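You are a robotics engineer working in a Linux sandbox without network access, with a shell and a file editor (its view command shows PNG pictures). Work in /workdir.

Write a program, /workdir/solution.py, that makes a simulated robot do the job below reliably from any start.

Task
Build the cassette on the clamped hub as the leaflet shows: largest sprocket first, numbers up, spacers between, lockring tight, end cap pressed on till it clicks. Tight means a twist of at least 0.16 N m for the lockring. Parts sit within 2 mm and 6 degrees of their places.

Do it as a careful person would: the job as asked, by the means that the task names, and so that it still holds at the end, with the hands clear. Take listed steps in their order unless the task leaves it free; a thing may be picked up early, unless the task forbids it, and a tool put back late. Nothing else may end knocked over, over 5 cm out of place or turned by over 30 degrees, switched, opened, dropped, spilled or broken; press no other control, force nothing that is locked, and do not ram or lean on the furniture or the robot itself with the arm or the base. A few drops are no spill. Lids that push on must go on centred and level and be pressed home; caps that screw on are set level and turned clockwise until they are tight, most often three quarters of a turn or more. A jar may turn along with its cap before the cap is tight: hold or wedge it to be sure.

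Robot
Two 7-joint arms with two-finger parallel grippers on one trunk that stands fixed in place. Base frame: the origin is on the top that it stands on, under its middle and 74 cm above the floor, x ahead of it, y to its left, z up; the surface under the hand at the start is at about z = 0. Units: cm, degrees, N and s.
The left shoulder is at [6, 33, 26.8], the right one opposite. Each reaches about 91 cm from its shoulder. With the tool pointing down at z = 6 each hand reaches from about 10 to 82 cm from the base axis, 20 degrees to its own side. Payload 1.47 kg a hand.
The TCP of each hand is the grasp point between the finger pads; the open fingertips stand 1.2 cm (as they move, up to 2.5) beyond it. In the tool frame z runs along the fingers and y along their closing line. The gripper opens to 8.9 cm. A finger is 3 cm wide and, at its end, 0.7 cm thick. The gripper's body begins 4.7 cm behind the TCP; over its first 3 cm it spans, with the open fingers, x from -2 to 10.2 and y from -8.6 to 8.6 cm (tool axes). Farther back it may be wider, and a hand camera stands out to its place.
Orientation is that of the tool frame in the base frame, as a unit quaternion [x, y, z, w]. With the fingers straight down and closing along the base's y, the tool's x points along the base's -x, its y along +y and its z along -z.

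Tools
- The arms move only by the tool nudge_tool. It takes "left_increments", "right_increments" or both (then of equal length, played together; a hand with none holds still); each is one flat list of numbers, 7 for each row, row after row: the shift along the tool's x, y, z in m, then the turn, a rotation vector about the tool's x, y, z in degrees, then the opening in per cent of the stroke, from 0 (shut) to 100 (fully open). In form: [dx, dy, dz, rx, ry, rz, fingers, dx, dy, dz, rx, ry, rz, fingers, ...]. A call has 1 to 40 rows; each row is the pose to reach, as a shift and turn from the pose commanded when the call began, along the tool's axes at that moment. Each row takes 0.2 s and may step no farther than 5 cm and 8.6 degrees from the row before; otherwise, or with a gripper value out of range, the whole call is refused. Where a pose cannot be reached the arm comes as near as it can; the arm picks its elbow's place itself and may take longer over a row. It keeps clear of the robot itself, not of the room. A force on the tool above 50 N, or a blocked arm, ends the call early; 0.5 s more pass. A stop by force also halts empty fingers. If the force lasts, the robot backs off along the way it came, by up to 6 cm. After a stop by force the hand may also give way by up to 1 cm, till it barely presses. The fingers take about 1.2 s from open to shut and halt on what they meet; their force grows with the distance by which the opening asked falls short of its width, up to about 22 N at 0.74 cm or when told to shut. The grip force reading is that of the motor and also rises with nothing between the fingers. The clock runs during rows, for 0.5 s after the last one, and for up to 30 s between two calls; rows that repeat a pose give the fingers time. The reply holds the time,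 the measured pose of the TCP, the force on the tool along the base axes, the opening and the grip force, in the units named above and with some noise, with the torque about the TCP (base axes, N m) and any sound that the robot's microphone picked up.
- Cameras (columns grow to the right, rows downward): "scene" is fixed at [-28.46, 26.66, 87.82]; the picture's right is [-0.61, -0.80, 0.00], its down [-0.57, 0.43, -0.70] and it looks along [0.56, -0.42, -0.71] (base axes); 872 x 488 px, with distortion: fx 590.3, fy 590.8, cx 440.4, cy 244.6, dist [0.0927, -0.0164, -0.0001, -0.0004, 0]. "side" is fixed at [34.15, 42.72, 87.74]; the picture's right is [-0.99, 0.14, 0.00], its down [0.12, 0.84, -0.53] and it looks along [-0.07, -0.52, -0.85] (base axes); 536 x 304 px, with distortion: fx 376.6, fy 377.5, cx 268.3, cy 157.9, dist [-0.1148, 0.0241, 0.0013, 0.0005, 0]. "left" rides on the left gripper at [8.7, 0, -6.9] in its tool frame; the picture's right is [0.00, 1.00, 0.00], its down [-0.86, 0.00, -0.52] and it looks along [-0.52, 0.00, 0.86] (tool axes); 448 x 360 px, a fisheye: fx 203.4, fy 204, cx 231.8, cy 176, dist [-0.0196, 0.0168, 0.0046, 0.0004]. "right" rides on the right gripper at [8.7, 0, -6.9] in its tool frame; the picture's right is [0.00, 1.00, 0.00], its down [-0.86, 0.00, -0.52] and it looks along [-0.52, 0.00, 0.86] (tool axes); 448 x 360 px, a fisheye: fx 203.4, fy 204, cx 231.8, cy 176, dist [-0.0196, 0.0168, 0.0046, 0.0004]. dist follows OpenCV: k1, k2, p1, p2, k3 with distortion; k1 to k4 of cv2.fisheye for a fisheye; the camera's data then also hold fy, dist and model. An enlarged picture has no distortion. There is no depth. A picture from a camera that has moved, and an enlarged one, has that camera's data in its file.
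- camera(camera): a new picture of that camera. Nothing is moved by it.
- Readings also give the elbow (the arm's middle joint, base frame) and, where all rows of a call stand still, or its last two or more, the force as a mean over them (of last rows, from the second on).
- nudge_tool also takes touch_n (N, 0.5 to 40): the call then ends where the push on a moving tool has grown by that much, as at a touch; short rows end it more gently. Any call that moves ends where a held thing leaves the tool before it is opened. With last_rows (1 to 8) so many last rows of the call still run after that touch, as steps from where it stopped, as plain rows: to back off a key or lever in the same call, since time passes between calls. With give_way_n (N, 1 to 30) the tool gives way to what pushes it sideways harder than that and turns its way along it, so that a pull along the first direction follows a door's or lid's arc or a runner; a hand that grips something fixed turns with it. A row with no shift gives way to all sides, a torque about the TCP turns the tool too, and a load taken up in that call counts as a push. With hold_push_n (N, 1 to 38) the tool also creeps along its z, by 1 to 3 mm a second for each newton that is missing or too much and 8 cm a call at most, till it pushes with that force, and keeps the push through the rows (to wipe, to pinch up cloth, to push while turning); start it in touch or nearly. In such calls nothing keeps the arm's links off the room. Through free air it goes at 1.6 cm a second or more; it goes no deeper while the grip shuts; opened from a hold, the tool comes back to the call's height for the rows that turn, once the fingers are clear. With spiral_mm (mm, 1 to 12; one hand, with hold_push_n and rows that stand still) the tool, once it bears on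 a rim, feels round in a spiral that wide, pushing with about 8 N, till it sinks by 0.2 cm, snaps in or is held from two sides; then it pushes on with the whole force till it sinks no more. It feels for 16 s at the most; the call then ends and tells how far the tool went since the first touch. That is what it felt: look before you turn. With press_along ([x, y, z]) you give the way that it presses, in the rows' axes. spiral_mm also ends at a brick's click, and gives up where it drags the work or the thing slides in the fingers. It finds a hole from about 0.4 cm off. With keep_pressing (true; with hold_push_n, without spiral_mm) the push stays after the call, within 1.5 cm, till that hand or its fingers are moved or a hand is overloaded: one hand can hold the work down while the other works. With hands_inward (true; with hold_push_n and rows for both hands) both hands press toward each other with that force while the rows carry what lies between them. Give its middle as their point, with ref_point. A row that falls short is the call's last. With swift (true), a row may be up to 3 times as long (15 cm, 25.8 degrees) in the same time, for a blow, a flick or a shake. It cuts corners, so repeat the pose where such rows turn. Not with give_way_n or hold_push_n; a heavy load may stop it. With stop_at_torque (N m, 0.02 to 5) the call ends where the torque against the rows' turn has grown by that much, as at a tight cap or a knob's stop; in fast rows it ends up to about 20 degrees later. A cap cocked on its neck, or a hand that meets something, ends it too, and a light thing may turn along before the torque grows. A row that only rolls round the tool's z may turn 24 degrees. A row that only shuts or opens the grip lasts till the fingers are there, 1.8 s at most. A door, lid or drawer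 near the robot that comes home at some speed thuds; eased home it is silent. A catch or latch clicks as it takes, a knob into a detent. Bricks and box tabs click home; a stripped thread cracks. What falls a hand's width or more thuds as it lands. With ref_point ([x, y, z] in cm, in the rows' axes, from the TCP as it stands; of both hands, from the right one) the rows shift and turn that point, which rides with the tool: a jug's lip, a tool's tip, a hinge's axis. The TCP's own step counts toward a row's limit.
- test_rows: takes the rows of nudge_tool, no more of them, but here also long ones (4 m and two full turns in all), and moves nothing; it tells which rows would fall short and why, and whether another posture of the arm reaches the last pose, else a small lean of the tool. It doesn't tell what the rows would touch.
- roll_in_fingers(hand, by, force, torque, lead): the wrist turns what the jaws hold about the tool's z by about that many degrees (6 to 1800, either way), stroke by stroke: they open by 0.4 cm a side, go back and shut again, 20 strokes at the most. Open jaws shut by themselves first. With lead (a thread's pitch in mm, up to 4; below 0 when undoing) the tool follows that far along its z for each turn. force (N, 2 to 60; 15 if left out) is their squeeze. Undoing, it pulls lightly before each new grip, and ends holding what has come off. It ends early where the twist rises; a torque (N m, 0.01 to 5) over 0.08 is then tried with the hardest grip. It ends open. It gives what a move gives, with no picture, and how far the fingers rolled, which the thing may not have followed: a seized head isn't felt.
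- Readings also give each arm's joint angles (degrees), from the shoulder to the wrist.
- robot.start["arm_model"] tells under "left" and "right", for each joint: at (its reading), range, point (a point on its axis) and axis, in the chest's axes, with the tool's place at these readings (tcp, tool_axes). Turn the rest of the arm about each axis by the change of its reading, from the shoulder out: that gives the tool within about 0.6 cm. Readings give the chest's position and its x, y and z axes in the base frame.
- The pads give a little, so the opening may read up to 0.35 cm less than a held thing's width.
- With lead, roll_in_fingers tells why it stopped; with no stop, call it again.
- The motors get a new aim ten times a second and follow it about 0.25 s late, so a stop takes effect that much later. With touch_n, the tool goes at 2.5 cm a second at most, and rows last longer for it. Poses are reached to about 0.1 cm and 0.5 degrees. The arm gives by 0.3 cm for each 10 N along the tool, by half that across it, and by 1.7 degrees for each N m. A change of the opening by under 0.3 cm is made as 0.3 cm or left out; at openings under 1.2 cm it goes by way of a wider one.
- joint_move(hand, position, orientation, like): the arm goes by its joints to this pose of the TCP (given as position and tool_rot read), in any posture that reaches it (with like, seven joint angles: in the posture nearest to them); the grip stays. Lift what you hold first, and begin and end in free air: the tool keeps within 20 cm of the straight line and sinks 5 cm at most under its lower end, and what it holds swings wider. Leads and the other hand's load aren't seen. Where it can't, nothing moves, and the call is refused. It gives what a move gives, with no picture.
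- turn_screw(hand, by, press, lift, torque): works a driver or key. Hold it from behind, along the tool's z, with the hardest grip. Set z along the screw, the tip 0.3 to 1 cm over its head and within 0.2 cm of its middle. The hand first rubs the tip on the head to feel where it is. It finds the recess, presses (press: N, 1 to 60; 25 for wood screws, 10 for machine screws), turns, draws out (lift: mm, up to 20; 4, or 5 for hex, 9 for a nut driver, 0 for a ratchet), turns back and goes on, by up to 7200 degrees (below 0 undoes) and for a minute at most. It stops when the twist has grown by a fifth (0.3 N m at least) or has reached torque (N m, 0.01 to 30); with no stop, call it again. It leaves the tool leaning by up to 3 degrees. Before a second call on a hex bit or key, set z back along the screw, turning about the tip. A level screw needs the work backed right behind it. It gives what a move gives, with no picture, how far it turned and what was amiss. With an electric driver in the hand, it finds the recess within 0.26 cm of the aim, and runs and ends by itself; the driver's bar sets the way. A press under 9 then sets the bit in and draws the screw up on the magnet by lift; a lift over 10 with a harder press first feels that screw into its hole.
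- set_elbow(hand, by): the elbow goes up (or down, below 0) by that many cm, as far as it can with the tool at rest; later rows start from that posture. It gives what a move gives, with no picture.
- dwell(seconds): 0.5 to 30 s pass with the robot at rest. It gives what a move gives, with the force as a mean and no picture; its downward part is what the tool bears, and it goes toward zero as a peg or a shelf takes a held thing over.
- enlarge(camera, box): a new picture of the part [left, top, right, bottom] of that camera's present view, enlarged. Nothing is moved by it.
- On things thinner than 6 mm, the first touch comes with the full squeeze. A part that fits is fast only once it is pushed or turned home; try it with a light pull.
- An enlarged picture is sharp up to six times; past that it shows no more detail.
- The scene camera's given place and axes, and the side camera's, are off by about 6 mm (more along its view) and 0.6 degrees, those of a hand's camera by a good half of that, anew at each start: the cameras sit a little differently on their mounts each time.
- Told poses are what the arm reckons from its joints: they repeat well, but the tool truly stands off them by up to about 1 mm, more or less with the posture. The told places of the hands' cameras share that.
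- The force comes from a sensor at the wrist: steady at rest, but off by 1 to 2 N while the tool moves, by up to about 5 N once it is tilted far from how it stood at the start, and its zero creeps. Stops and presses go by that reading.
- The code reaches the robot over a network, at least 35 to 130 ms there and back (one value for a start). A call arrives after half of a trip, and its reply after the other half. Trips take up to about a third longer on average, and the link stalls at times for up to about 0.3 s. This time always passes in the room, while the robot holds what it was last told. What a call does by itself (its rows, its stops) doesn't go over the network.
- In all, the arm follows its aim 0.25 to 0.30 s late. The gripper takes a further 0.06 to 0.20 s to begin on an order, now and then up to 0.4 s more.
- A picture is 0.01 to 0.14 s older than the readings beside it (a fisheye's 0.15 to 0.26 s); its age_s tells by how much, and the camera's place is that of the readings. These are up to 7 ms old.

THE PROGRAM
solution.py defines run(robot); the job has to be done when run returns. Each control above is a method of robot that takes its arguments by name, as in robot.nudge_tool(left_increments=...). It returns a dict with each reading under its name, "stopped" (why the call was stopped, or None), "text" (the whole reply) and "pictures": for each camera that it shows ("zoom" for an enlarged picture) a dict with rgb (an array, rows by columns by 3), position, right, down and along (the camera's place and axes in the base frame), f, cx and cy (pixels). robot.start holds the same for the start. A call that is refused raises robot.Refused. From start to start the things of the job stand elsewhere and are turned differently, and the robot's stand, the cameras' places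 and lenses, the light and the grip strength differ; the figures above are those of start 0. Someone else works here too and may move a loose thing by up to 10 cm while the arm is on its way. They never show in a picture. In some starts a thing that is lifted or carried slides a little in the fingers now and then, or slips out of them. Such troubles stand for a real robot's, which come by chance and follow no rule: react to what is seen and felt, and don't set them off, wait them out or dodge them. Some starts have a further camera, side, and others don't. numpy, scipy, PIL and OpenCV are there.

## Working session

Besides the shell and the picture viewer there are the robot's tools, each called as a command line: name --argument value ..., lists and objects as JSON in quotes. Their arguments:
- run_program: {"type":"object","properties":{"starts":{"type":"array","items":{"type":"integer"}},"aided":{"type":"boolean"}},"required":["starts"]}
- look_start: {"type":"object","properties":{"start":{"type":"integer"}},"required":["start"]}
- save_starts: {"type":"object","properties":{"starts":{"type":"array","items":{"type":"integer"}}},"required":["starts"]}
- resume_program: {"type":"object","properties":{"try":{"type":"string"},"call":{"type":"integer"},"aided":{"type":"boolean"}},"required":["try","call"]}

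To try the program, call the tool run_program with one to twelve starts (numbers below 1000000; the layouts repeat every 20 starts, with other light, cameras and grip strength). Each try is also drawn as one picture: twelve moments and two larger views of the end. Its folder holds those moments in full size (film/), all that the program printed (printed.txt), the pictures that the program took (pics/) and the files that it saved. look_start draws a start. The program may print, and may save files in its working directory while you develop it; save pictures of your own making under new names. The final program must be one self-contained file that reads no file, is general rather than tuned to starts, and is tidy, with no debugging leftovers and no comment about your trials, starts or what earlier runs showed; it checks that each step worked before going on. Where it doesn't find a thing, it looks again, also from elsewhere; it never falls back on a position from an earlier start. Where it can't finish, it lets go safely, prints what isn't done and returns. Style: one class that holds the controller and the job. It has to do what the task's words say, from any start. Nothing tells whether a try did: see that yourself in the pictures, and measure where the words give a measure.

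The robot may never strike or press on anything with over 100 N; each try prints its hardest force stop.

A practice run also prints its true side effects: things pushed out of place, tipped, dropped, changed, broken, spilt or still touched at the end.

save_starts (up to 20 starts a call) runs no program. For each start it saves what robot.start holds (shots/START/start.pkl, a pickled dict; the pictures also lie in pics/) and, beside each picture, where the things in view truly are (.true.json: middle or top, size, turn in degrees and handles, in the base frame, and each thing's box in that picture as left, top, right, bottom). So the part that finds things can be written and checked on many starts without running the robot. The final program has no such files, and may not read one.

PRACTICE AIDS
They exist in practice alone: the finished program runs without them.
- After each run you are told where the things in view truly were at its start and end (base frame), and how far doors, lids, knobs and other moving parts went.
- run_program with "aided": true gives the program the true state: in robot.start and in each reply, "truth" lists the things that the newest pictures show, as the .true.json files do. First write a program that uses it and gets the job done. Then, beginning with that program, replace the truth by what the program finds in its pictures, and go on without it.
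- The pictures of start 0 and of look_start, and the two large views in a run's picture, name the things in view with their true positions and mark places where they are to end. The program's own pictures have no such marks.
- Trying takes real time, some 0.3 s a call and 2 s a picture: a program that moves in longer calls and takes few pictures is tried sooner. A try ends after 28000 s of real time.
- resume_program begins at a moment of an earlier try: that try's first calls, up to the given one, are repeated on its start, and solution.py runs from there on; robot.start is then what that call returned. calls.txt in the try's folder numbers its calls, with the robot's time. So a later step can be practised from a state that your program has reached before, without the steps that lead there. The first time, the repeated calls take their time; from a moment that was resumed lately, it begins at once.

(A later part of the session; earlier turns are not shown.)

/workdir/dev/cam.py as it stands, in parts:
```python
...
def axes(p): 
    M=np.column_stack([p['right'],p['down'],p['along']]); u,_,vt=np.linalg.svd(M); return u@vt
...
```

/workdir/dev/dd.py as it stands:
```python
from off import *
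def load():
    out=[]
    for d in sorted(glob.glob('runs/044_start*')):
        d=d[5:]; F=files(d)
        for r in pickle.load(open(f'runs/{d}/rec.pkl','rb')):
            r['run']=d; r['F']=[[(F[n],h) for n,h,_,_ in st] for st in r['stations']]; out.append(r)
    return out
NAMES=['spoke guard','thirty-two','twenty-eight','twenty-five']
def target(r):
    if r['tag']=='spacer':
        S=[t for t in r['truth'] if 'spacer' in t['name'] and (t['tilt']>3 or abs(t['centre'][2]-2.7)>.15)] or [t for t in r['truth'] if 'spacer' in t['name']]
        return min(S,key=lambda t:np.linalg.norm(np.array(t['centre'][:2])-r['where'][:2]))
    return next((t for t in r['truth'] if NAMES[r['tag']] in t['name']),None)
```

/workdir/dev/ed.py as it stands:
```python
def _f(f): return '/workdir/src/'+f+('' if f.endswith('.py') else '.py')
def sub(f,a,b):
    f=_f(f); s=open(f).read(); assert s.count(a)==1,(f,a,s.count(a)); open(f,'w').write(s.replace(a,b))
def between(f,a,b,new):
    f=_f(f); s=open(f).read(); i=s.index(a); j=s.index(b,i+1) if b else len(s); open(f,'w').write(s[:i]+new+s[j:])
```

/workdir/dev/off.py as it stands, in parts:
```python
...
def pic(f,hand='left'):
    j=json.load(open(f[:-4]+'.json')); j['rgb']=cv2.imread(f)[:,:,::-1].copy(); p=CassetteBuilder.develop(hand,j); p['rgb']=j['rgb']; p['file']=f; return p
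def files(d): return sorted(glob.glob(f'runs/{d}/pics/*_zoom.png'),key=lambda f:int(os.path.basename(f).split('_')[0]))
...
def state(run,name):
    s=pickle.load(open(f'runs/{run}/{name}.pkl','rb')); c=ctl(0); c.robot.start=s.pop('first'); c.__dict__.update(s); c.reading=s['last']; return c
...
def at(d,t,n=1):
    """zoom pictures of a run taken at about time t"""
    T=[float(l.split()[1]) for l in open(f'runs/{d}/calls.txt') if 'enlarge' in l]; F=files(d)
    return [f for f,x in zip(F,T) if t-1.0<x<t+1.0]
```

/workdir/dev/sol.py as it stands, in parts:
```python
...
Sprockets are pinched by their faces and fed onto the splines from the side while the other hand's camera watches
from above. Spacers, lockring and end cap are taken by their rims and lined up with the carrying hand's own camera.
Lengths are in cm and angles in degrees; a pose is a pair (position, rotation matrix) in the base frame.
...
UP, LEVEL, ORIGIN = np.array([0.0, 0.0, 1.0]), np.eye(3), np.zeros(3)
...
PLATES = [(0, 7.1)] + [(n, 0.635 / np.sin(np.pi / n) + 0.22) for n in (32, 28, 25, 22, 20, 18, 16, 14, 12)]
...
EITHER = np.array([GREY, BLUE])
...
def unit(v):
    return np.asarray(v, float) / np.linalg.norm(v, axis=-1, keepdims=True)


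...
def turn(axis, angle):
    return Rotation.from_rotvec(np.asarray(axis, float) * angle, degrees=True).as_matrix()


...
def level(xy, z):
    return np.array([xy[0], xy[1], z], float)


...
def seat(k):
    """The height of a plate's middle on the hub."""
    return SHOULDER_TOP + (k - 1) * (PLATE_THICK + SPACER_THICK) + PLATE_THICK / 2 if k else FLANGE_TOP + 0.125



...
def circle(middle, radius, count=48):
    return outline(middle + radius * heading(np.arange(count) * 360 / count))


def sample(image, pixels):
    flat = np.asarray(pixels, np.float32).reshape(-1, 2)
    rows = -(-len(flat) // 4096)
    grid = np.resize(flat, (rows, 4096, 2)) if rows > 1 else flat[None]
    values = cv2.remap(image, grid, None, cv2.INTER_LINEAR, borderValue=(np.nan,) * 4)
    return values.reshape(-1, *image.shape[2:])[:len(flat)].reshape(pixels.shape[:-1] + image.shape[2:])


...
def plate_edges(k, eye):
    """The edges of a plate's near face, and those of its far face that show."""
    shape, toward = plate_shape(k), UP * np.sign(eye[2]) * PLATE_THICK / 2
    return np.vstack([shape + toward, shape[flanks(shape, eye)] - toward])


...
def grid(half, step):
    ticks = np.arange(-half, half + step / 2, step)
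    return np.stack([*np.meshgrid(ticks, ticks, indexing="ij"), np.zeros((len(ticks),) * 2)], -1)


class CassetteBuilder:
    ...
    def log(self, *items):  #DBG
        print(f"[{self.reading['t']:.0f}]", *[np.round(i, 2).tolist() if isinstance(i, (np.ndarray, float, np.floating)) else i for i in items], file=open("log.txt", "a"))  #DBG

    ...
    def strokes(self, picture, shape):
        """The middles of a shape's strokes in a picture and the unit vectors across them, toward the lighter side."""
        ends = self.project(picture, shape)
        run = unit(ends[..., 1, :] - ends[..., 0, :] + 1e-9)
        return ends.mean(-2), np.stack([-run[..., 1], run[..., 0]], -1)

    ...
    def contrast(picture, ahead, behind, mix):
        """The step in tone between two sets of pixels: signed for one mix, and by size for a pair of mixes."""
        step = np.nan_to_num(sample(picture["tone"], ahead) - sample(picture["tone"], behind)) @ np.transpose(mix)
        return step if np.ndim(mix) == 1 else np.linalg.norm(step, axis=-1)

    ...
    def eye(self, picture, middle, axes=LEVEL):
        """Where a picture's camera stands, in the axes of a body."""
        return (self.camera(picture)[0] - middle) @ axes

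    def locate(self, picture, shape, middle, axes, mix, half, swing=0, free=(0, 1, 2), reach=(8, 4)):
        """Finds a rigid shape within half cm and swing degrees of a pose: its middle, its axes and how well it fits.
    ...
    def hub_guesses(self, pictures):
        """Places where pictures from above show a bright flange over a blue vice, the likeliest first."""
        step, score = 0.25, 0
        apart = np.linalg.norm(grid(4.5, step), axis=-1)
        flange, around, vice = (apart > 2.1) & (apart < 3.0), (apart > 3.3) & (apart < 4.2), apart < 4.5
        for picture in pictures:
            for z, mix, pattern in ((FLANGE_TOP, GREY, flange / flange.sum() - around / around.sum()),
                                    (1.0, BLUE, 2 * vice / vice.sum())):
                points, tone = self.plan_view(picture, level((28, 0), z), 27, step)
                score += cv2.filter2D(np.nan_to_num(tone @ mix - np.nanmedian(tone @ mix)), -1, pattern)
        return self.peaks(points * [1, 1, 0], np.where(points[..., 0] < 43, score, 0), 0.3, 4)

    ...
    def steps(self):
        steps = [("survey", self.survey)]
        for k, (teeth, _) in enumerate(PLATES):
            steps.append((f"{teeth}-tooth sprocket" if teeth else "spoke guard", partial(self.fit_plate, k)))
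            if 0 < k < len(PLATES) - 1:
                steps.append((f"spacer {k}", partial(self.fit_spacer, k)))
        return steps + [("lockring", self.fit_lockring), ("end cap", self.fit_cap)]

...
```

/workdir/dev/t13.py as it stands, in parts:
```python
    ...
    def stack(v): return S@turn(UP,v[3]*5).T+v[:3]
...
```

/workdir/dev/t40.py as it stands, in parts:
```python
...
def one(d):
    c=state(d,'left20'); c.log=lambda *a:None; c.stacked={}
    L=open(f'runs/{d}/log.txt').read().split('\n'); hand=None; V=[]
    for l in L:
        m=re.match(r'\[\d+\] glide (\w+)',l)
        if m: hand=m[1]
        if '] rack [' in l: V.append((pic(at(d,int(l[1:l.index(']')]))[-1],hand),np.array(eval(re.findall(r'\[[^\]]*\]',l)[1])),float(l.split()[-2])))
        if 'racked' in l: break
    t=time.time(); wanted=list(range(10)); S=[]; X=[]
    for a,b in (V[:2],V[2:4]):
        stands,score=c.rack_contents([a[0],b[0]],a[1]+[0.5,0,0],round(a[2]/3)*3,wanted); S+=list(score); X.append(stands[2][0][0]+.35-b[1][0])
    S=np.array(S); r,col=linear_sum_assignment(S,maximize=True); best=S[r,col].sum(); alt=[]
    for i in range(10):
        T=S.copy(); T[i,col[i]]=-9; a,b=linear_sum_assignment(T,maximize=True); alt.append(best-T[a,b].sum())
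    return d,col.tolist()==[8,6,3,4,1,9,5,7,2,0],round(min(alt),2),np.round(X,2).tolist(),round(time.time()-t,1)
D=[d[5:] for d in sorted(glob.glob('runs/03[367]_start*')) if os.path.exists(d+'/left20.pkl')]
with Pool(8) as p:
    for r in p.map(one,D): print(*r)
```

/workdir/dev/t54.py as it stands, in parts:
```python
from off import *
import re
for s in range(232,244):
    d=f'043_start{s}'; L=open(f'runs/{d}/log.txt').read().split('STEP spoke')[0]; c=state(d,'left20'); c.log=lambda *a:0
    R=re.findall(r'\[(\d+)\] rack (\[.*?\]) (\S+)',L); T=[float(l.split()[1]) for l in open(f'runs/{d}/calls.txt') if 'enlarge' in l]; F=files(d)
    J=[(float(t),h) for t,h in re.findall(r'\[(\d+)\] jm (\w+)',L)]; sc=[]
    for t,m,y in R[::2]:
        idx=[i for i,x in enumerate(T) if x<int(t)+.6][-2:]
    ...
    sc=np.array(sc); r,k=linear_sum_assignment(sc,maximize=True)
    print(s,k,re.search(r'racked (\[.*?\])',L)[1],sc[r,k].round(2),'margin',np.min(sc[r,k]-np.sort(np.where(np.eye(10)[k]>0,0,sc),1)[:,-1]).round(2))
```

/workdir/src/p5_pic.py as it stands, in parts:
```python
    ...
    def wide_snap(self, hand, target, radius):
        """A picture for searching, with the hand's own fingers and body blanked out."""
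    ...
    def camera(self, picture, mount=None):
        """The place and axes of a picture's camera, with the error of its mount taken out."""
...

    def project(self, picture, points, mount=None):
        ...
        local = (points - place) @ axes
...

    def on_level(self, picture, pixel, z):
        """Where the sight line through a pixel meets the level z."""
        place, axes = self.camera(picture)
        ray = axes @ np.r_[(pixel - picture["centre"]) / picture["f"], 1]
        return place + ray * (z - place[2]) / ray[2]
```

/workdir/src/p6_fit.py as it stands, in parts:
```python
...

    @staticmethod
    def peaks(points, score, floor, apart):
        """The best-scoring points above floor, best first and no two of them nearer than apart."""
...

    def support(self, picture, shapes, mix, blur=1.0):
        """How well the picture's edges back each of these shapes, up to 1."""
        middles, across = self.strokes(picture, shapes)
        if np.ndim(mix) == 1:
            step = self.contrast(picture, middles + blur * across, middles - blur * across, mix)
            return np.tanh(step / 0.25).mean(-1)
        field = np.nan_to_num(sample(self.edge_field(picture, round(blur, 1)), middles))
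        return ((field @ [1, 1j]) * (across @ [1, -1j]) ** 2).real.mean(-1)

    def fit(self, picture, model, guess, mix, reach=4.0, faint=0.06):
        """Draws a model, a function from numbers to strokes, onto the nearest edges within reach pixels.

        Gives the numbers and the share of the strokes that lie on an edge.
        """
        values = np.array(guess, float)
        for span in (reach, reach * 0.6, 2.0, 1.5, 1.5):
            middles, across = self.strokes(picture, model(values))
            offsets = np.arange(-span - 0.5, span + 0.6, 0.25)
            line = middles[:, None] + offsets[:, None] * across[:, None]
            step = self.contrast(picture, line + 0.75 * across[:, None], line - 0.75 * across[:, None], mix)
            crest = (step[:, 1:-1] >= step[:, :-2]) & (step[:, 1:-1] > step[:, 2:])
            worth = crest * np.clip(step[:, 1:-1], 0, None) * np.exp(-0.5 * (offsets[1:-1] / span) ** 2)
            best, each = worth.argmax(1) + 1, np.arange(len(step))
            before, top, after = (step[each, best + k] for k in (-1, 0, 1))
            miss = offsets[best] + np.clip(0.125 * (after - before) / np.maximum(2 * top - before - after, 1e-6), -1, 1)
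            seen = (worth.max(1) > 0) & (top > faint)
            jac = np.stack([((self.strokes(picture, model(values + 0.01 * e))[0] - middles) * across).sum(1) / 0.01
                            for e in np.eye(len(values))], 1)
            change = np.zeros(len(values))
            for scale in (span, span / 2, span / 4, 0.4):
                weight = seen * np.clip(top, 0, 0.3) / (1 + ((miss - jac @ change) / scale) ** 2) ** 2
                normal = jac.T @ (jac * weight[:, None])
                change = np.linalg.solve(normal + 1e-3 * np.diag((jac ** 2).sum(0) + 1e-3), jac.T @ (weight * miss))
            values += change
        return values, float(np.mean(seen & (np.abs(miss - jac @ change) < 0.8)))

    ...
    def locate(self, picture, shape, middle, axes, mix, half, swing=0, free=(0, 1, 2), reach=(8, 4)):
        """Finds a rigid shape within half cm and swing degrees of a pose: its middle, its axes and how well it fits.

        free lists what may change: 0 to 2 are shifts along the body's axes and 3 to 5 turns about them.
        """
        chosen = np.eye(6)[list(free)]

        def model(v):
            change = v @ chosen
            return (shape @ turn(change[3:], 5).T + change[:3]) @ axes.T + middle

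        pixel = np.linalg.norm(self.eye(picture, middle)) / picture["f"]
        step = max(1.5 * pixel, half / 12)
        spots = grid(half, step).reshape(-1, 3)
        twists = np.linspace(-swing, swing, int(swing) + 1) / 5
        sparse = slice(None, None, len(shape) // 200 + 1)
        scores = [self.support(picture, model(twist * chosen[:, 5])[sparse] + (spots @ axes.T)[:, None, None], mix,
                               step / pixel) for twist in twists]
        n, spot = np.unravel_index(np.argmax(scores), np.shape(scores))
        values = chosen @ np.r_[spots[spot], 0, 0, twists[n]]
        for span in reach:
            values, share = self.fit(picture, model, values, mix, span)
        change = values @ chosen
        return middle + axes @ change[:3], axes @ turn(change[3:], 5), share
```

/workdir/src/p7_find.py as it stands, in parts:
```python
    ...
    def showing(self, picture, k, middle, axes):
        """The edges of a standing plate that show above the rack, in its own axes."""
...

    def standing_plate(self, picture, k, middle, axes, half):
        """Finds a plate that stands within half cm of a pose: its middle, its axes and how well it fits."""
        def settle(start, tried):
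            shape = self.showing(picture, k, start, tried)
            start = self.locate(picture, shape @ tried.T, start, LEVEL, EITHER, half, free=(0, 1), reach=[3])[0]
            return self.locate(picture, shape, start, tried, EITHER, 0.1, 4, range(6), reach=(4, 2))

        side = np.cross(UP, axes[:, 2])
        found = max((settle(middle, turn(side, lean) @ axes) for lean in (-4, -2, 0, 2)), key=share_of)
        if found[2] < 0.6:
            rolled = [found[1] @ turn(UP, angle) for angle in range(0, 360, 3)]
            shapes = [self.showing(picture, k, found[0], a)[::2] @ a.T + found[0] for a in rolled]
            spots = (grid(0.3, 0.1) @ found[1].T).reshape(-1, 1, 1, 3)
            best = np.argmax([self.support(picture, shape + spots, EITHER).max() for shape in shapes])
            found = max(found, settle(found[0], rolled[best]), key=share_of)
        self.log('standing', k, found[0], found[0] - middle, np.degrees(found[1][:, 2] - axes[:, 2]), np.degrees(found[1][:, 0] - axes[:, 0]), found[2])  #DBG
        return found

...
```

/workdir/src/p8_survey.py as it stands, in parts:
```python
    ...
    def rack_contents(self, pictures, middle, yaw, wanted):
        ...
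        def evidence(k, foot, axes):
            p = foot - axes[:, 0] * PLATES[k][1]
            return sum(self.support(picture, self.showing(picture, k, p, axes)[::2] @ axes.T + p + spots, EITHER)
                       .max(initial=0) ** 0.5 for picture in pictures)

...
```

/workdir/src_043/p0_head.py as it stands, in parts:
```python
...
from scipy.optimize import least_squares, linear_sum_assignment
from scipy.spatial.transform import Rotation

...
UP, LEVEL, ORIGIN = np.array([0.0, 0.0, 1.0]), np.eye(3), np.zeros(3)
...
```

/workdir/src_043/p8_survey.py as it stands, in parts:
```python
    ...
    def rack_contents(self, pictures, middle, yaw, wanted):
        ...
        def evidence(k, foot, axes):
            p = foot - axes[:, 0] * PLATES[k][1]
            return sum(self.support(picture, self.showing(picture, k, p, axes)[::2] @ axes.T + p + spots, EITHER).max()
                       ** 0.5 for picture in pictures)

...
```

```bash
cd /workdir; python3 - <<'E'
s=open('dev/t54.py').read()
s=s.replace("import re\n","""import re
def old(self,picture,shapes,mix,blur=1.0):
    middles, across = self.strokes(picture, shapes)
    return np.tanh(self.contrast(picture, middles + blur * across, middles - blur * across, mix) / 0.25).mean(-1)
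if len(sys.argv)>1: CassetteBuilder.support=old
""").replace("    print(s,k,","""    alt=[]
    for i in range(10):
        s2=sc.copy(); s2[r[i],k[i]]=-9; a,b=linear_sum_assignment(s2,maximize=True); alt.append(sc[r,k].sum()-s2[a,b].sum())
    print(s,'gap',np.round(min(alt),2),k[np.argmin(alt)],'spread',np.round(sc.std(1).mean(),2)); continue
    print(s,k,""")
open('dev/t54.py','w').write(s)
E
python3 dev/t54.py > /tmp/n.txt & python3 dev/t54.py old > /tmp/o.txt; wait; paste /tmp/n.txt /tmp/o.txt
```

```text
232 gap 0.2 8 spread 0.2	232 gap 0.31 4 spread 0.15
233 gap 0.15 8 spread 0.2	233 gap 0.18 9 spread 0.14
234 gap 0.2 8 spread 0.2	234 gap 0.33 8 spread 0.16
235 gap 0.24 8 spread 0.21	235 gap 0.31 4 spread 0.16
236 gap 0.18 8 spread 0.21	236 gap 0.3 4 spread 0.15
237 gap 0.24 8 spread 0.21	237 gap 0.3 4 spread 0.16
238 gap 0.11 8 spread 0.21	238 gap 0.23 8 spread 0.15
239 gap 0.13 8 spread 0.19	239 gap 0.29 2 spread 0.15
240 gap 0.22 8 spread 0.21	240 gap 0.31 3 spread 0.15
241 gap 0.13 8 spread 0.22	241 gap 0.3 8 spread 0.16
242 gap 0.04 7 spread 0.18	242 gap 0.01 2 spread 0.13
243 gap 0.12 8 spread 0.21	243 gap 0.3 8 spread 0.15
```

```bash
cd /workdir/dev; python3 - <<'E'
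from ed import *
between('p6_fit.py','''    @staticmethod
    def edge_field''','''    def fit(self''','''    def support(self, picture, shapes, mix, blur=1.0):
        """How much contrast the picture has across each of these shapes, up to 1."""
        middles, across = self.strokes(picture, shapes)
        step = self.contrast(picture, middles + blur * across, middles - blur * across, mix)
        return np.tanh(step / 0.25).mean(-1)

    def agreement(self, picture, shapes, blur=1.0):
        """How well the picture's edges, faint or strong, run along each of these shapes, up to 1."""
        if blur not in picture["fields"]:
            tones = picture["tone"] @ EITHER.T
            slope = cv2.Sobel(tones, -1, 1, 0) + 1j * cv2.Sobel(tones, -1, 0, 1)
            doubled = np.nan_to_num((slope ** 2).sum(2) / ((np.abs(slope) ** 2).sum(2) + 0.04))
            picture["fields"][blur] = cv2.GaussianBlur(np.dstack([doubled.real, doubled.imag]), (0, 0), blur / 2)
        middles, across = self.strokes(picture, shapes)
        doubled = np.nan_to_num(sample(picture["fields"][blur], middles)) @ [1, 1j]
        return (doubled * (across @ [1, -1j]) ** 2).real.mean(-1)

''')
sub('p6_fit.py','''        scores = [self.support(picture, model(twist * chosen[:, 5])[sparse] + (spots @ axes.T)[:, None, None], mix,
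                               step / pixel) for twist in twists]
''','''        rate = self.agreement if mix is EITHER else partial(self.support, mix=mix)
        scores = [rate(picture, model(twist * chosen[:, 5])[sparse] + (spots @ axes.T)[:, None, None],
                       blur=round(step / pixel, 1)) for twist in twists]
''')
sub('p8_survey.py','''            return sum(self.support(picture, self.showing(picture, k, p, axes)[::2] @ axes.T + p + spots, EITHER)
                       .max(initial=0) ** 0.5 for picture in pictures)''','''            return sum(self.support(picture, self.showing(picture, k, p, axes)[::2] @ axes.T + p + spots, EITHER).max()
                       ** 0.5 for picture in pictures)''')
sub('p7_find.py','self.support(picture, shape + spots, EITHER).max()','self.agreement(picture, shape + spots).max()')
E
cd ..; sed -i "s/^for name,fn,EPS,BL in .*/for name,fn,EPS,BL in (('cur',old,0,0),):/" dev/t53.py; python3 dev/t53.py; python3 - <<'E'
import sys; sys.path.insert(0,'dev')
from dd import *
R=load()
for i,r in enumerate(R):
    t=target(r)
    if r['tag']!='spacer': print(i,r['run'][-3:],r['tag'],r['where'].round(),len(r['F']),t and (t['centre'],t['tilt']))
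print({k:v for k,v in target([r for r in R if r['tag']==1][0]).items()})
E
```

```text
60
cur 0 0 2 [(233, 1, 1, 0.0, 0.38), (242, 0, 1, 2.8, 0.24)] 38
2 244 0 [47. -8. 16.] 3 ([43.9, -8.1, 8.7], 115)
3 244 1 [45. 39. 15.] 3 ([47.5, 38.8, 2.2], 177)
6 245 0 [ 38. -31.  16.] 3 ([42.8, -33.3, 1.6], 12)
7 245 1 [42. 15. 15.] 3 ([42.1, 14.3, 7.3], 90)
10 246 2 [38. -9. 14.] 3 ([33.9, -8.7, 6.4], 134)
11 246 3 [36. 40. 14.] 3 ([34.3, 40.3, 4.4], 156)
14 247 0 [41. -8. 16.] 3 ([43.9, -9.3, 2.3], 2)
15 247 1 [43. 37. 14.] 3 ([47.5, 39.0, 1.5], 13)
18 248 1 [34. 23. 15.] 3 ([36.9, 23.3, 2.3], 19)
21 249 0 [ 40. -14.  16.] 3 ([37.7, -14.2, 8.6], 116)
22 249 1 [43. 34. 15.] 3 ([42.7, 34.7, 4.7], 136)
25 250 0 [ 51. -15.  27.] 3 ([63.9, -22.9, 0.3], 178)
26 250 1 [43. 24. 29.] 3 ([41.6, 20.2, 1.8], 165)
29 251 0 [ 49. -20.  16.] 3 ([46.2, -19.7, 8.7], 114)
30 251 1 [45. 29. 15.] 3 ([41.4, 29.6, 7.8], 123)
33 252 2 [ 40. -29.  14.] 3 ([47.0, -29.3, 2.1], 20)
34 252 3 [36. 22. 14.] 3 ([35.2, 21.6, 4.5], 156)
37 253 2 [ 32. -26.  14.] 3 ([37.5, -27.0, 2.3], 0)
38 253 3 [27. 19. 13.] 3 ([27.1, 18.4, 4.4], 24)
41 254 2 [43. -9. 14.] 3 ([44.0, -13.1, 2.3], 180)
42 254 3 [33. 40. 13.] 3 ([35.8, 40.1, 6.8], 60)
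45 255 0 [ 43. -14.  16.] 3 ([42.9, -13.8, 7.7], 92)
46 255 1 [43. 35. 15.] 3 ([44.0, 38.8, 2.3], 12)
{'name': 'shiny thirty-two-tooth sprocket', 'centre': [47.5, 38.8, 2.2], 'size': [13.4, 13.4, 0.2], 'yaw': -105.0, 'tilt': 177, 'foot_top_z': [1.7, 2.8]}
```

```bash
cd /workdir; grep -hE "touch|closed|LIFTED|now|ERR|dropped" runs/040_*/log.txt | cut -c1-110 | head -24; cat > src/p8b_astray.py <<'E'

    # ------------------------------------------------------------------ finding dropped parts

    def relief(self, pictures):
        """The height of what each edge pixel of the first picture shows, from how it shifts in the others."""
        details = [np.tanh((p["tone"] - cv2.GaussianBlur(p["tone"], (0, 0), 2.5)) / 0.1) for p in pictures]
        pixels, heights = np.indices(details[0].shape[1::-1]).T, np.arange(-1, 17, 0.25)
        misses = []
        for z in heights:
            points = self.on_level(pictures[0], pixels, z)
            miss = sum(np.abs(sample(detail, self.project(picture, points)) - details[0]).sum(2)
                       for picture, detail in zip(pictures[1:], details[1:]))
            misses.append(cv2.GaussianBlur(np.nan_to_num(miss, nan=3), (0, 0), 1.5))
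        sure = np.median(misses, 0) - np.min(misses, 0) > 1.0
        return np.where(sure, heights[np.argmin(misses, 0)], np.nan).astype(np.float32)

    def hoops(self, pictures, radii):
        """Middles and axes of the likeliest flat parts with edges at these radii, from circles through edge points."""
        relief = self.relief(pictures)
        rows, columns = self.rng.permutation(np.argwhere(np.isfinite(relief)))[:3000].T
        points = self.on_level(pictures[0], np.c_[columns, rows], relief[rows, columns])
        i, j = np.nonzero(np.abs(cdist(points, points) / radii[0] - 1.55) < 0.5)
        a, b = points[j] - points[i], points[np.roll(j, 1)] - points[i]
        normals = np.cross(a, b) + 1e-9
        spokes = np.cross((a ** 2).sum(1, keepdims=True) * b - (b ** 2).sum(1, keepdims=True) * a, normals)
        spokes /= 2 * (normals ** 2).sum(1, keepdims=True)
        fits = np.flatnonzero(np.abs(np.linalg.norm(spokes, axis=1) - radii[0]) < 0.2)
        fits = self.rng.permutation(fits)[:40000]
        middles, spokes = (points[i] + spokes)[fits], unit(spokes[fits])
        normals = unit(normals[fits] * np.sign(normals[fits, 2:]))
        axes = np.stack([spokes, np.cross(normals, spokes), normals], 2)
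        edges = np.vstack([circle(ORIGIN, radius, 16 + int(4 * radius))[:, 0] for radius in radii])
        edges = middles[:, None] + edges @ axes.transpose(0, 2, 1)
        off = np.abs(sample(relief, self.project(pictures[0], edges)) - edges[..., 2])
        score = np.nan_to_num(np.maximum(1 - off / 0.7, -0.3)).mean(1)
        score[edges[..., 2].min(1) < -0.5] = -1
        for _ in range(30):
            best = score.argmax()
            self.last_score = score[best]  #DBG
            yield middles[best], axes[best]
            score[np.linalg.norm(middles - middles[best], axis=1) < 0.8] = -1
E
cd dev; python3 - <<'E'
from ed import *
sub('p5_pic.py','''    def on_level(self, picture, pixel, z):
        """Where the sight line through a pixel meets the level z."""
        place, axes = self.camera(picture)
        ray = axes @ np.r_[(pixel - picture["centre"]) / picture["f"], 1]
        return place + ray * (z - place[2]) / ray[2]
''','''    def on_level(self, picture, pixels, z):
        """Where the sight lines through pixels meet the level z."""
        place, axes = self.camera(picture)
        rays = (pixels - picture["centre"]) / picture["f"] @ axes[:, :2].T + axes[:, 2]
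        return place + rays * ((z - place[2]) / rays[..., 2])[..., None]
''')
sub('p0_head.py','from scipy.spatial.transform','from scipy.spatial.distance import cdist\nfrom scipy.spatial.transform')
E
cat >> dd.py <<'E'
def shots(c,r,n):
    out=[]
    for (f,h),(_,_,(p,ax),w) in zip(r['F'][n],r['stations'][n]):
        P=pic(f,h); c.reading={**c.reading,h+'_position':p,h+'_tool_rot':Rotation.from_matrix(ax).as_quat(),h+'_gripper_width':w}
        c.snap=lambda *a:P; out.append(c.wide_snap(h,None,None))
    return out
E
cat > t55.py <<'E'
from dd import *
R=load(); ims=[]
for i in map(int,sys.argv[1:]):
    r=R[i]; c=state(r['run'],'left20'); P=shots(c,r,0); t0=time.time(); z=c.relief(P); print(time.time()-t0,np.isfinite(z).sum())
    im=cv2.applyColorMap(np.nan_to_num(np.clip(z/12*255,0,255)).astype(np.uint8),cv2.COLORMAP_TURBO); im[~np.isfinite(z)]=128
    ims.append(np.vstack([cv2.resize(P[0]['rgb'][:,:,::-1],(448,448)),cv2.resize(im,(448,448))]))
cv2.imwrite('v/a.png',np.hstack(ims))
E
cd ..; grep -n "on_level" src/*.py | cut -c1-80; python3 dev/t55.py 2 3 10 0
```

```text
[234] ERR the part sticks in its holder
src/p5_pic.py:70:    def on_level(self, picture, pixels, z):
src/p8b_astray.py:10:            points = self.on_level(pictures[0], pixels, z)
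src/p8b_astray.py:21:        points = self.on_level(pictures[0], np.c_[columns, 
1.9450864791870117 54943
1.8166983127593994 89264
1.9545903205871582 60644
1.9496164321899414 51001
```

View /workdir/v/a.png

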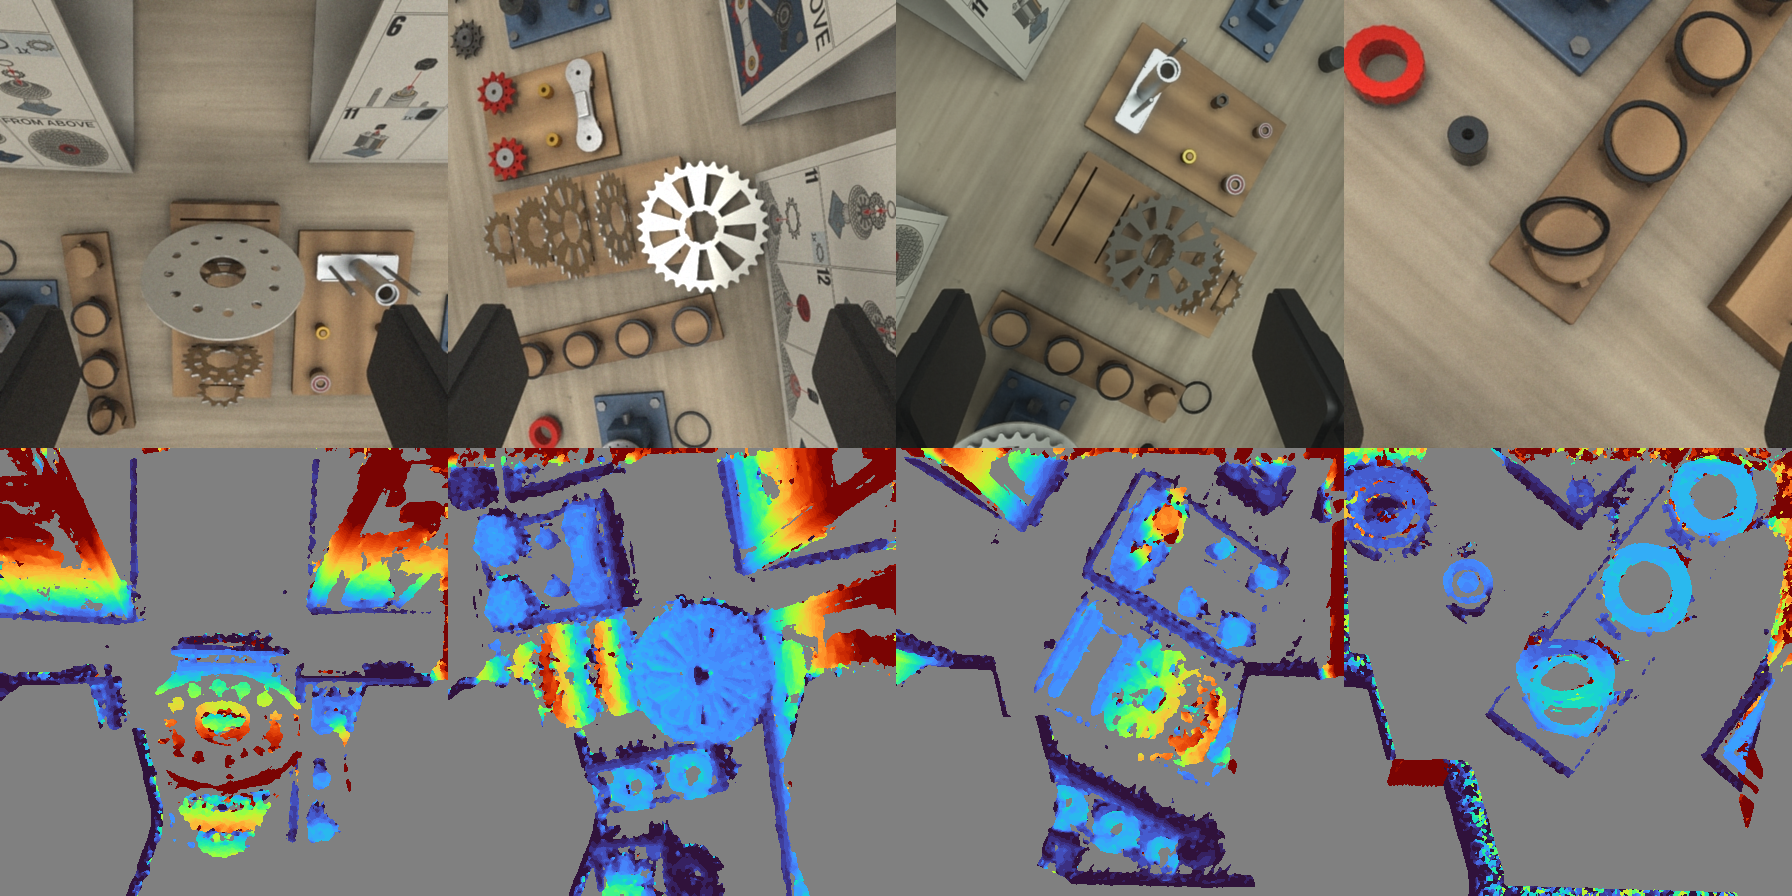

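```bash
cd /workdir; grep -lE "LIFTED" runs/*/log.txt; grep -hE "] (touch|closed|LIFTED|now|ERR|dropped|bench touch|lifted|flat spacer)" $(grep -lE "LIFTED" runs/*/log.txt) | cut -c1-110 | head -40
```

```text
runs/037_start211/log.txt
[268] bench touch 0.08
[270] flat spacer [16.98, -14.0, 0.11] 0.94
[274] touch 0.04 [0.5, 0.5, 1.2]
[277] closed 4.15 [0.6, 0.9, 3.7]
[278] lifted 4.15
[333] dropped [19.6, -13.0, 0.1] 0 spot [17.0, -14.0, 0.0]
[350] touch 7 -0.02 [-0.3, 0.1, 0.4]
[353] closed 7 4.12 4.55 [-0.9, 1.2, 3.0]
[354] ERR 7 the left hand has lost its part
[374] touch 0 -0.03 [0.0, 0.2, 0.2]
[377] ERR 0 the left hand has lost its part
[397] touch 15 -0.01 [0.1, 0.1, 0.5]
[400] closed 15 4.15 4.23 [-0.3, 0.2, 0.1]
[402] LIFTED 15 4.15 [-0.1, -0.4, -1.0]
[402] now [19.2, -14.3, 6.1] 0
```

```bash
cd /workdir/dev; python3 - <<'E'
from ed import *
sub('p8b_astray.py','cv2.GaussianBlur(np.nan_to_num(miss, nan=3), (0, 0), 1.5)','cv2.GaussianBlur(miss, (0, 0), 1.5)')
between('p8b_astray.py','        edges = np.vstack([circle','        for _ in range(30)','''        score = 0
        for radius, weight in zip((*radii, radii[0] + 1.2), (1, 0.5, -0.7)):
            edge = middles[:, None] + circle(ORIGIN, radius, 32)[:, 0] @ axes.transpose(0, 2, 1)
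            off = np.abs(sample(relief, self.project(pictures[0], edge)) - edge[..., 2])
            score += weight * np.nan_to_num(np.maximum(1 - off / 0.8, 0)).mean(1)
''')
E
cat > t56.py <<'E'
from dd import *
R=load(); part=int(sys.argv[1]); out={}
for i,r in enumerate(R):
    if r['tag']=='spacer' or i%2!=part: continue
    c=state(r['run'],'left20'); k=r['tag']; t=target(r); res=[]
    for n in range(len(r['F'])):
        P=shots(c,r,n); H=[(m,a,c.last_score) for m,a in c.hoops(P,(PLATES[k][1]-.3*(k>0),1.8))]; out[i,n]=H
        d=[np.linalg.norm(m-t['centre']) for m,a,s in H]; j=next((j for j,x in enumerate(d) if x<.8),int(np.argmin(d)))
        res.append(f"#{j} d{d[j]:.1f} t{np.degrees(np.arccos(H[j][1][2,2])):.0f} s{H[j][2]:.2f}/{H[0][2]:.2f}")
    print(i,k,t['tilt'],' | '.join(res),flush=True)
pickle.dump(out,open(f'/tmp/h{part}.pkl','wb'))
E
cd ..; cat src/p*.py > dev/sol.py; export OMP_NUM_THREADS=1 OPENBLAS_NUM_THREADS=1; time (python3 dev/t56.py 0 > /tmp/0.txt & sleep 1; python3 dev/t56.py 1 > /tmp/1.txt; wait); sort -n /tmp/0.txt /tmp/1.txt
```

```text
2 0 115 #1 d0.2 t66 s0.67/0.71 | #24 d16.0 t61 s0.65/0.86 | #0 d0.5 t64 s0.98/0.98
3 1 177 #0 d0.2 t4 s1.24/1.24 | #0 d0.4 t4 s0.97/0.97 | #0 d0.2 t3 s1.14/1.14
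6 0 12 #0 d0.2 t14 s1.15/1.15 | #0 d0.2 t12 s0.95/0.95 | #0 d0.2 t13 s1.03/1.03
7 1 90 #2 d0.3 t89 s0.73/0.81 | #0 d0.3 t90 s0.90/0.90 | #2 d11.4 t58 s0.73/0.76
10 2 134 #0 d0.2 t46 s0.71/0.71 | #0 d0.3 t48 s0.74/0.74 | #11 d0.3 t48 s0.64/0.78
11 3 156 #0 d0.2 t25 s1.00/1.00 | #4 d0.2 t27 s0.71/0.75 | #0 d0.3 t23 s0.78/0.78
14 0 2 #0 d0.1 t2 s1.31/1.31 | #0 d0.5 t2 s1.06/1.06 | #0 d0.2 t1 s1.21/1.21
15 1 13 #0 d0.4 t12 s1.28/1.28 | #0 d0.2 t14 s1.17/1.17 | #0 d0.3 t13 s1.16/1.16
18 1 19 #0 d0.3 t21 s1.26/1.26 | #0 d0.2 t15 s0.78/0.78 | #0 d0.5 t18 s0.97/0.97
21 0 116 #0 d0.2 t66 s0.82/0.82 | #26 d0.1 t63 s0.38/0.70 | #0 d0.4 t65 s1.04/1.04
22 1 136 #6 d0.2 t40 s0.66/0.73 | #19 d0.6 t44 s0.63/0.84 | #0 d0.3 t42 s0.84/0.84
25 0 178 #0 d0.7 t2 s1.22/1.22 | #26 d17.4 t61 s0.45/0.71 | #13 d14.8 t58 s0.66/0.73
26 1 165 #0 d0.5 t17 s1.18/1.18 | #0 d0.4 t16 s1.00/1.00 | #0 d0.6 t15 s1.23/1.23
29 0 114 #0 d0.4 t67 s0.64/0.64 | #14 d0.4 t63 s0.29/0.39 | #0 d0.2 t67 s0.89/0.89
30 1 123 #5 d0.2 t57 s0.65/0.68 | #21 d11.7 t59 s0.63/0.81 | #0 d0.2 t58 s0.82/0.82
33 2 20 #0 d0.2 t19 s0.81/0.81 | #1 d0.3 t19 s0.91/0.92 | #0 d0.2 t20 s1.08/1.08
34 3 156 #0 d0.3 t24 s1.06/1.06 | #3 d0.3 t24 s0.64/0.69 | #0 d0.2 t26 s0.88/0.88
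37 2 0 #0 d0.6 t0 s1.09/1.09 | #4 d0.5 t4 s0.88/1.00 | #0 d0.5 t2 s1.04/1.04
38 3 24 #0 d0.3 t26 s1.05/1.05 | #0 d0.2 t23 s1.09/1.09 | #0 d0.2 t25 s1.16/1.16
41 2 180 #0 d0.2 t0 s1.27/1.27 | #0 d0.5 t2 s1.10/1.10 | #0 d0.4 t3 s1.09/1.09
42 3 60 #3 d0.4 t61 s0.53/0.63 | #1 d0.2 t64 s0.68/0.70 | #8 d0.2 t61 s0.67/0.74
45 0 92 #0 d0.1 t84 s0.61/0.61 | #21 d10.1 t61 s0.51/0.72 | #20 d0.2 t90 s0.44/0.60
46 1 12 #0 d0.2 t13 s1.05/1.05 | #27 d12.5 t62 s0.62/0.77 | #0 d0.3 t13 s0.85/0.85
real	1m34.425s
user	2m44.847s
sys	0m12.758s
```

```bash
cd /workdir; cat > dev/t57.py <<'E'
from dd import *
R=load(); part=int(sys.argv[1]); HH=pickle.load(open(f'/tmp/h{part}.pkl','rb')); out={}
for i,r in enumerate(R):
    if r['tag']=='spacer' or i%2!=part: continue
    c=state(r['run'],'left20'); k=r['tag']; t=target(r); res=[]
    for n in range(len(r['F'])):
        P=shots(c,r,n); good=[0];bad=[0]; found=[]
        for m,a,s in HH[i,n][:12]:
            sh=plate_edges(k,c.eye(P[0],m,a))
            m2,a2,share=c.locate(P[0],sh,m,a,EITHER,0.5,180 if k else 15,range(6),reach=(3,2))
            ag=np.mean([c.agreement(p,plate_edges(k,c.eye(p,m2,a2))@a2.T+m2,1.0) for p in P])
            found.append((m2,a2,share,ag,np.linalg.norm(m2-t['centre'])))
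        out[i,n]=found
        g=[f for f in found if f[4]<1]; b=[f for f in found if f[4]>=1]
        G=max(g,key=lambda f:f[3]) if g else None
        res.append((f"ok {G[2]:.2f} {G[3]:.2f} d{G[4]:.1f} t{np.degrees(np.arccos(G[1][2,2])):3.0f}" if g else 'none                  ')+f" bad {max(f[2] for f in b):.2f} {max(f[3] for f in b):.2f}")
    print(f"{i:2} {k} {t['tilt']:3}",' | '.join(res),flush=True)
pickle.dump(out,open(f'/tmp/f{part}.pkl','wb'))
E
export OMP_NUM_THREADS=1 OPENBLAS_NUM_THREADS=1; time (python3 dev/t57.py 0 > /tmp/0.txt & sleep 1; python3 dev/t57.py 1 > /tmp/1.txt; wait); sort -n /tmp/0.txt /tmp/1.txt
```

```text
 2 0 115 ok 0.57 0.74 d0.4 t 65 bad 0.24 0.24 | none                   bad 0.30 0.15 | ok 0.56 0.61 d0.4 t 65 bad 0.22 0.14
 3 1 177 ok 0.72 0.81 d0.5 t  5 bad 0.24 0.10 | ok 0.83 0.67 d0.2 t  4 bad 0.25 0.09 | ok 0.92 0.78 d0.3 t  4 bad 0.24 0.07
 6 0  12 ok 0.79 0.93 d0.2 t 10 bad 0.16 0.08 | ok 0.65 0.82 d0.2 t 12 bad 0.29 0.15 | ok 0.74 0.91 d0.3 t 12 bad 0.26 0.10
 7 1  90 ok 0.49 0.35 d0.4 t 90 bad 0.22 0.09 | ok 0.47 0.43 d0.1 t 90 bad 0.22 0.06 | none                   bad 0.23 0.07
10 2 134 ok 0.83 0.64 d0.2 t 46 bad 0.21 0.06 | ok 0.58 0.40 d0.3 t 46 bad 0.23 0.08 | ok 0.70 0.57 d0.2 t 46 bad 0.27 0.08
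11 3 156 ok 0.91 0.72 d0.3 t 24 bad 0.33 0.20 | ok 0.70 0.59 d0.2 t 24 bad 0.24 0.07 | ok 0.75 0.66 d0.3 t 24 bad 0.31 0.11
14 0   2 ok 0.89 0.94 d0.2 t  3 bad 0.33 0.15 | ok 0.78 0.83 d0.2 t  2 bad 0.38 0.13 | ok 0.95 0.93 d0.2 t  2 bad 0.34 0.11
15 1  13 ok 0.98 0.80 d0.3 t 13 bad 0.24 0.10 | ok 0.80 0.60 d0.3 t 12 bad 0.27 0.08 | ok 0.91 0.67 d0.2 t 12 bad 0.22 0.09
18 1  19 ok 0.97 0.77 d0.1 t 19 bad 0.25 0.07 | ok 0.71 0.47 d0.2 t 19 bad 0.23 0.07 | ok 0.91 0.66 d0.1 t 19 bad 0.21 0.05
21 0 116 ok 0.50 0.72 d0.3 t 64 bad 0.15 0.15 | none                   bad 0.21 0.11 | ok 0.52 0.50 d0.4 t 64 bad 0.22 0.22
22 1 136 ok 0.62 0.50 d0.1 t 43 bad 0.21 0.14 | none                   bad 0.22 0.09 | ok 0.63 0.50 d0.1 t 43 bad 0.21 0.07
25 0 178 ok 0.91 0.93 d0.4 t  2 bad 0.34 0.19 | none                   bad 0.22 0.10 | none                   bad 0.21 0.13
26 1 165 ok 0.77 0.76 d0.5 t 16 bad 0.23 0.08 | ok 0.59 0.62 d0.2 t 14 bad 0.22 0.06 | ok 0.88 0.74 d0.3 t 15 bad 0.23 0.15
29 0 114 ok 0.55 0.69 d0.3 t 65 bad 0.18 0.13 | none                   bad 0.33 0.26 | ok 0.53 0.48 d0.2 t 65 bad 0.20 0.13
30 1 123 ok 0.62 0.53 d0.3 t 57 bad 0.22 0.11 | none                   bad 0.23 0.08 | ok 0.47 0.43 d0.2 t 57 bad 0.23 0.06
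33 2  20 ok 0.89 0.70 d0.1 t 21 bad 0.23 0.08 | ok 0.67 0.56 d0.2 t 20 bad 0.30 0.08 | ok 0.79 0.64 d0.2 t 20 bad 0.23 0.08
34 3 156 ok 0.89 0.73 d0.2 t 25 bad 0.25 0.07 | ok 0.63 0.54 d0.2 t 24 bad 0.23 0.11 | ok 0.78 0.65 d0.2 t 24 bad 0.22 0.07
37 2   0 ok 0.91 0.81 d0.1 t  0 bad 0.30 0.24 | ok 0.78 0.64 d0.2 t  0 bad 0.37 0.08 | ok 0.96 0.75 d0.0 t  0 bad 0.34 0.08
38 3  24 ok 0.90 0.72 d0.1 t 24 bad 0.26 0.08 | ok 0.73 0.67 d0.3 t 24 bad 0.29 0.09 | ok 0.87 0.76 d0.2 t 24 bad 0.24 0.09
41 2 180 ok 0.66 0.73 d0.6 t  0 bad 0.24 0.16 | ok 0.78 0.69 d0.1 t  1 bad 0.23 0.08 | ok 0.76 0.71 d0.4 t  1 bad 0.24 0.09
42 3  60 ok 0.45 0.34 d0.2 t 60 bad 0.24 0.18 | ok 0.70 0.58 d0.2 t 60 bad 0.23 0.09 | ok 0.56 0.43 d0.1 t 60 bad 0.24 0.11
45 0  92 ok 0.36 0.38 d0.2 t 84 bad 0.19 0.14 | none                   bad 0.29 0.15 | none                   bad 0.28 0.15
46 1  12 ok 0.97 0.78 d0.2 t 13 bad 0.41 0.22 | none                   bad 0.24 0.06 | ok 0.83 0.62 d0.2 t 12 bad 0.26 0.08/workdir/dev/sol.py:719: RuntimeWarning: invalid value encountered in divide
  doubled = np.nan_to_num((slope ** 2).sum(2) / ((np.abs(slope) ** 2).sum(2) + 0.04))
/workdir/dev/sol.py:719: RuntimeWarning: invalid value encountered in divide
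  doubled = np.nan_to_num((slope ** 2).sum(2) / ((np.abs(slope) ** 2).sum(2) + 0.04))

real	1m51.813s
user	3m19.916s
sys	0m0.178s
```

```bash
cd /workdir/dev; python3 - <<'E'
from ed import *
sub('p6_fit.py','''            slope = cv2.Sobel(tones, -1, 1, 0) + 1j * cv2.Sobel(tones, -1, 0, 1)
            doubled = np.nan_to_num((slope ** 2).sum(2) / ((np.abs(slope) ** 2).sum(2) + 0.04))
''','''            slope = np.nan_to_num(cv2.Sobel(tones, -1, 1, 0) + 1j * cv2.Sobel(tones, -1, 0, 1))
            doubled = (slope ** 2).sum(2) / ((np.abs(slope) ** 2).sum(2) + 0.04)
''')
E
cd ..; cat > dev/t58.py <<'E'
from off import *
import re
d='043_start232'; L=open(f'runs/{d}/log.txt').read(); ims=[]
T=[float(l.split()[1]) for l in open(f'runs/{d}/calls.txt') if 'enlarge' in l]; F=files(d)
c=state(d,'left2'); J=[(float(t),h) for t,h in re.findall(r'\[(\d+)\] (?:jm|glide) (\w+)',L)]
for k in range(1,10):
    t0=int(re.search(r'\[(\d+)\] STEP '+(f'spacer {k}' if k<9 else 'lockring'),L)[1]); t=int(re.search(r'\[(\d+)\] stack',L[L.index(f'[{t0}] STEP'):])[1])
    f=at(d,t)[-1]; h=[h for tt,h in J if tt<=t][-1]; P=pic(f,h); R=PLATES[k][1]
    ax=turn(UP,c.stacked[k]); pts=level(c.axis[h],seat(k)+.09)+grid(R+.3,(R+.3)/200)@ax.T
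    im=np.nan_to_num(sample(P['rgb'].astype(np.float32),c.project(P,pts)))[::-1,::-1,::-1].astype(np.uint8)[:400,:400].copy(); ims.append(im)
cv2.imwrite('v/a.png',np.vstack([np.hstack(ims[:5]),np.hstack(ims[5:]+ims[:1])]))
E
python3 dev/t58.py
```

```text
(no output)
```

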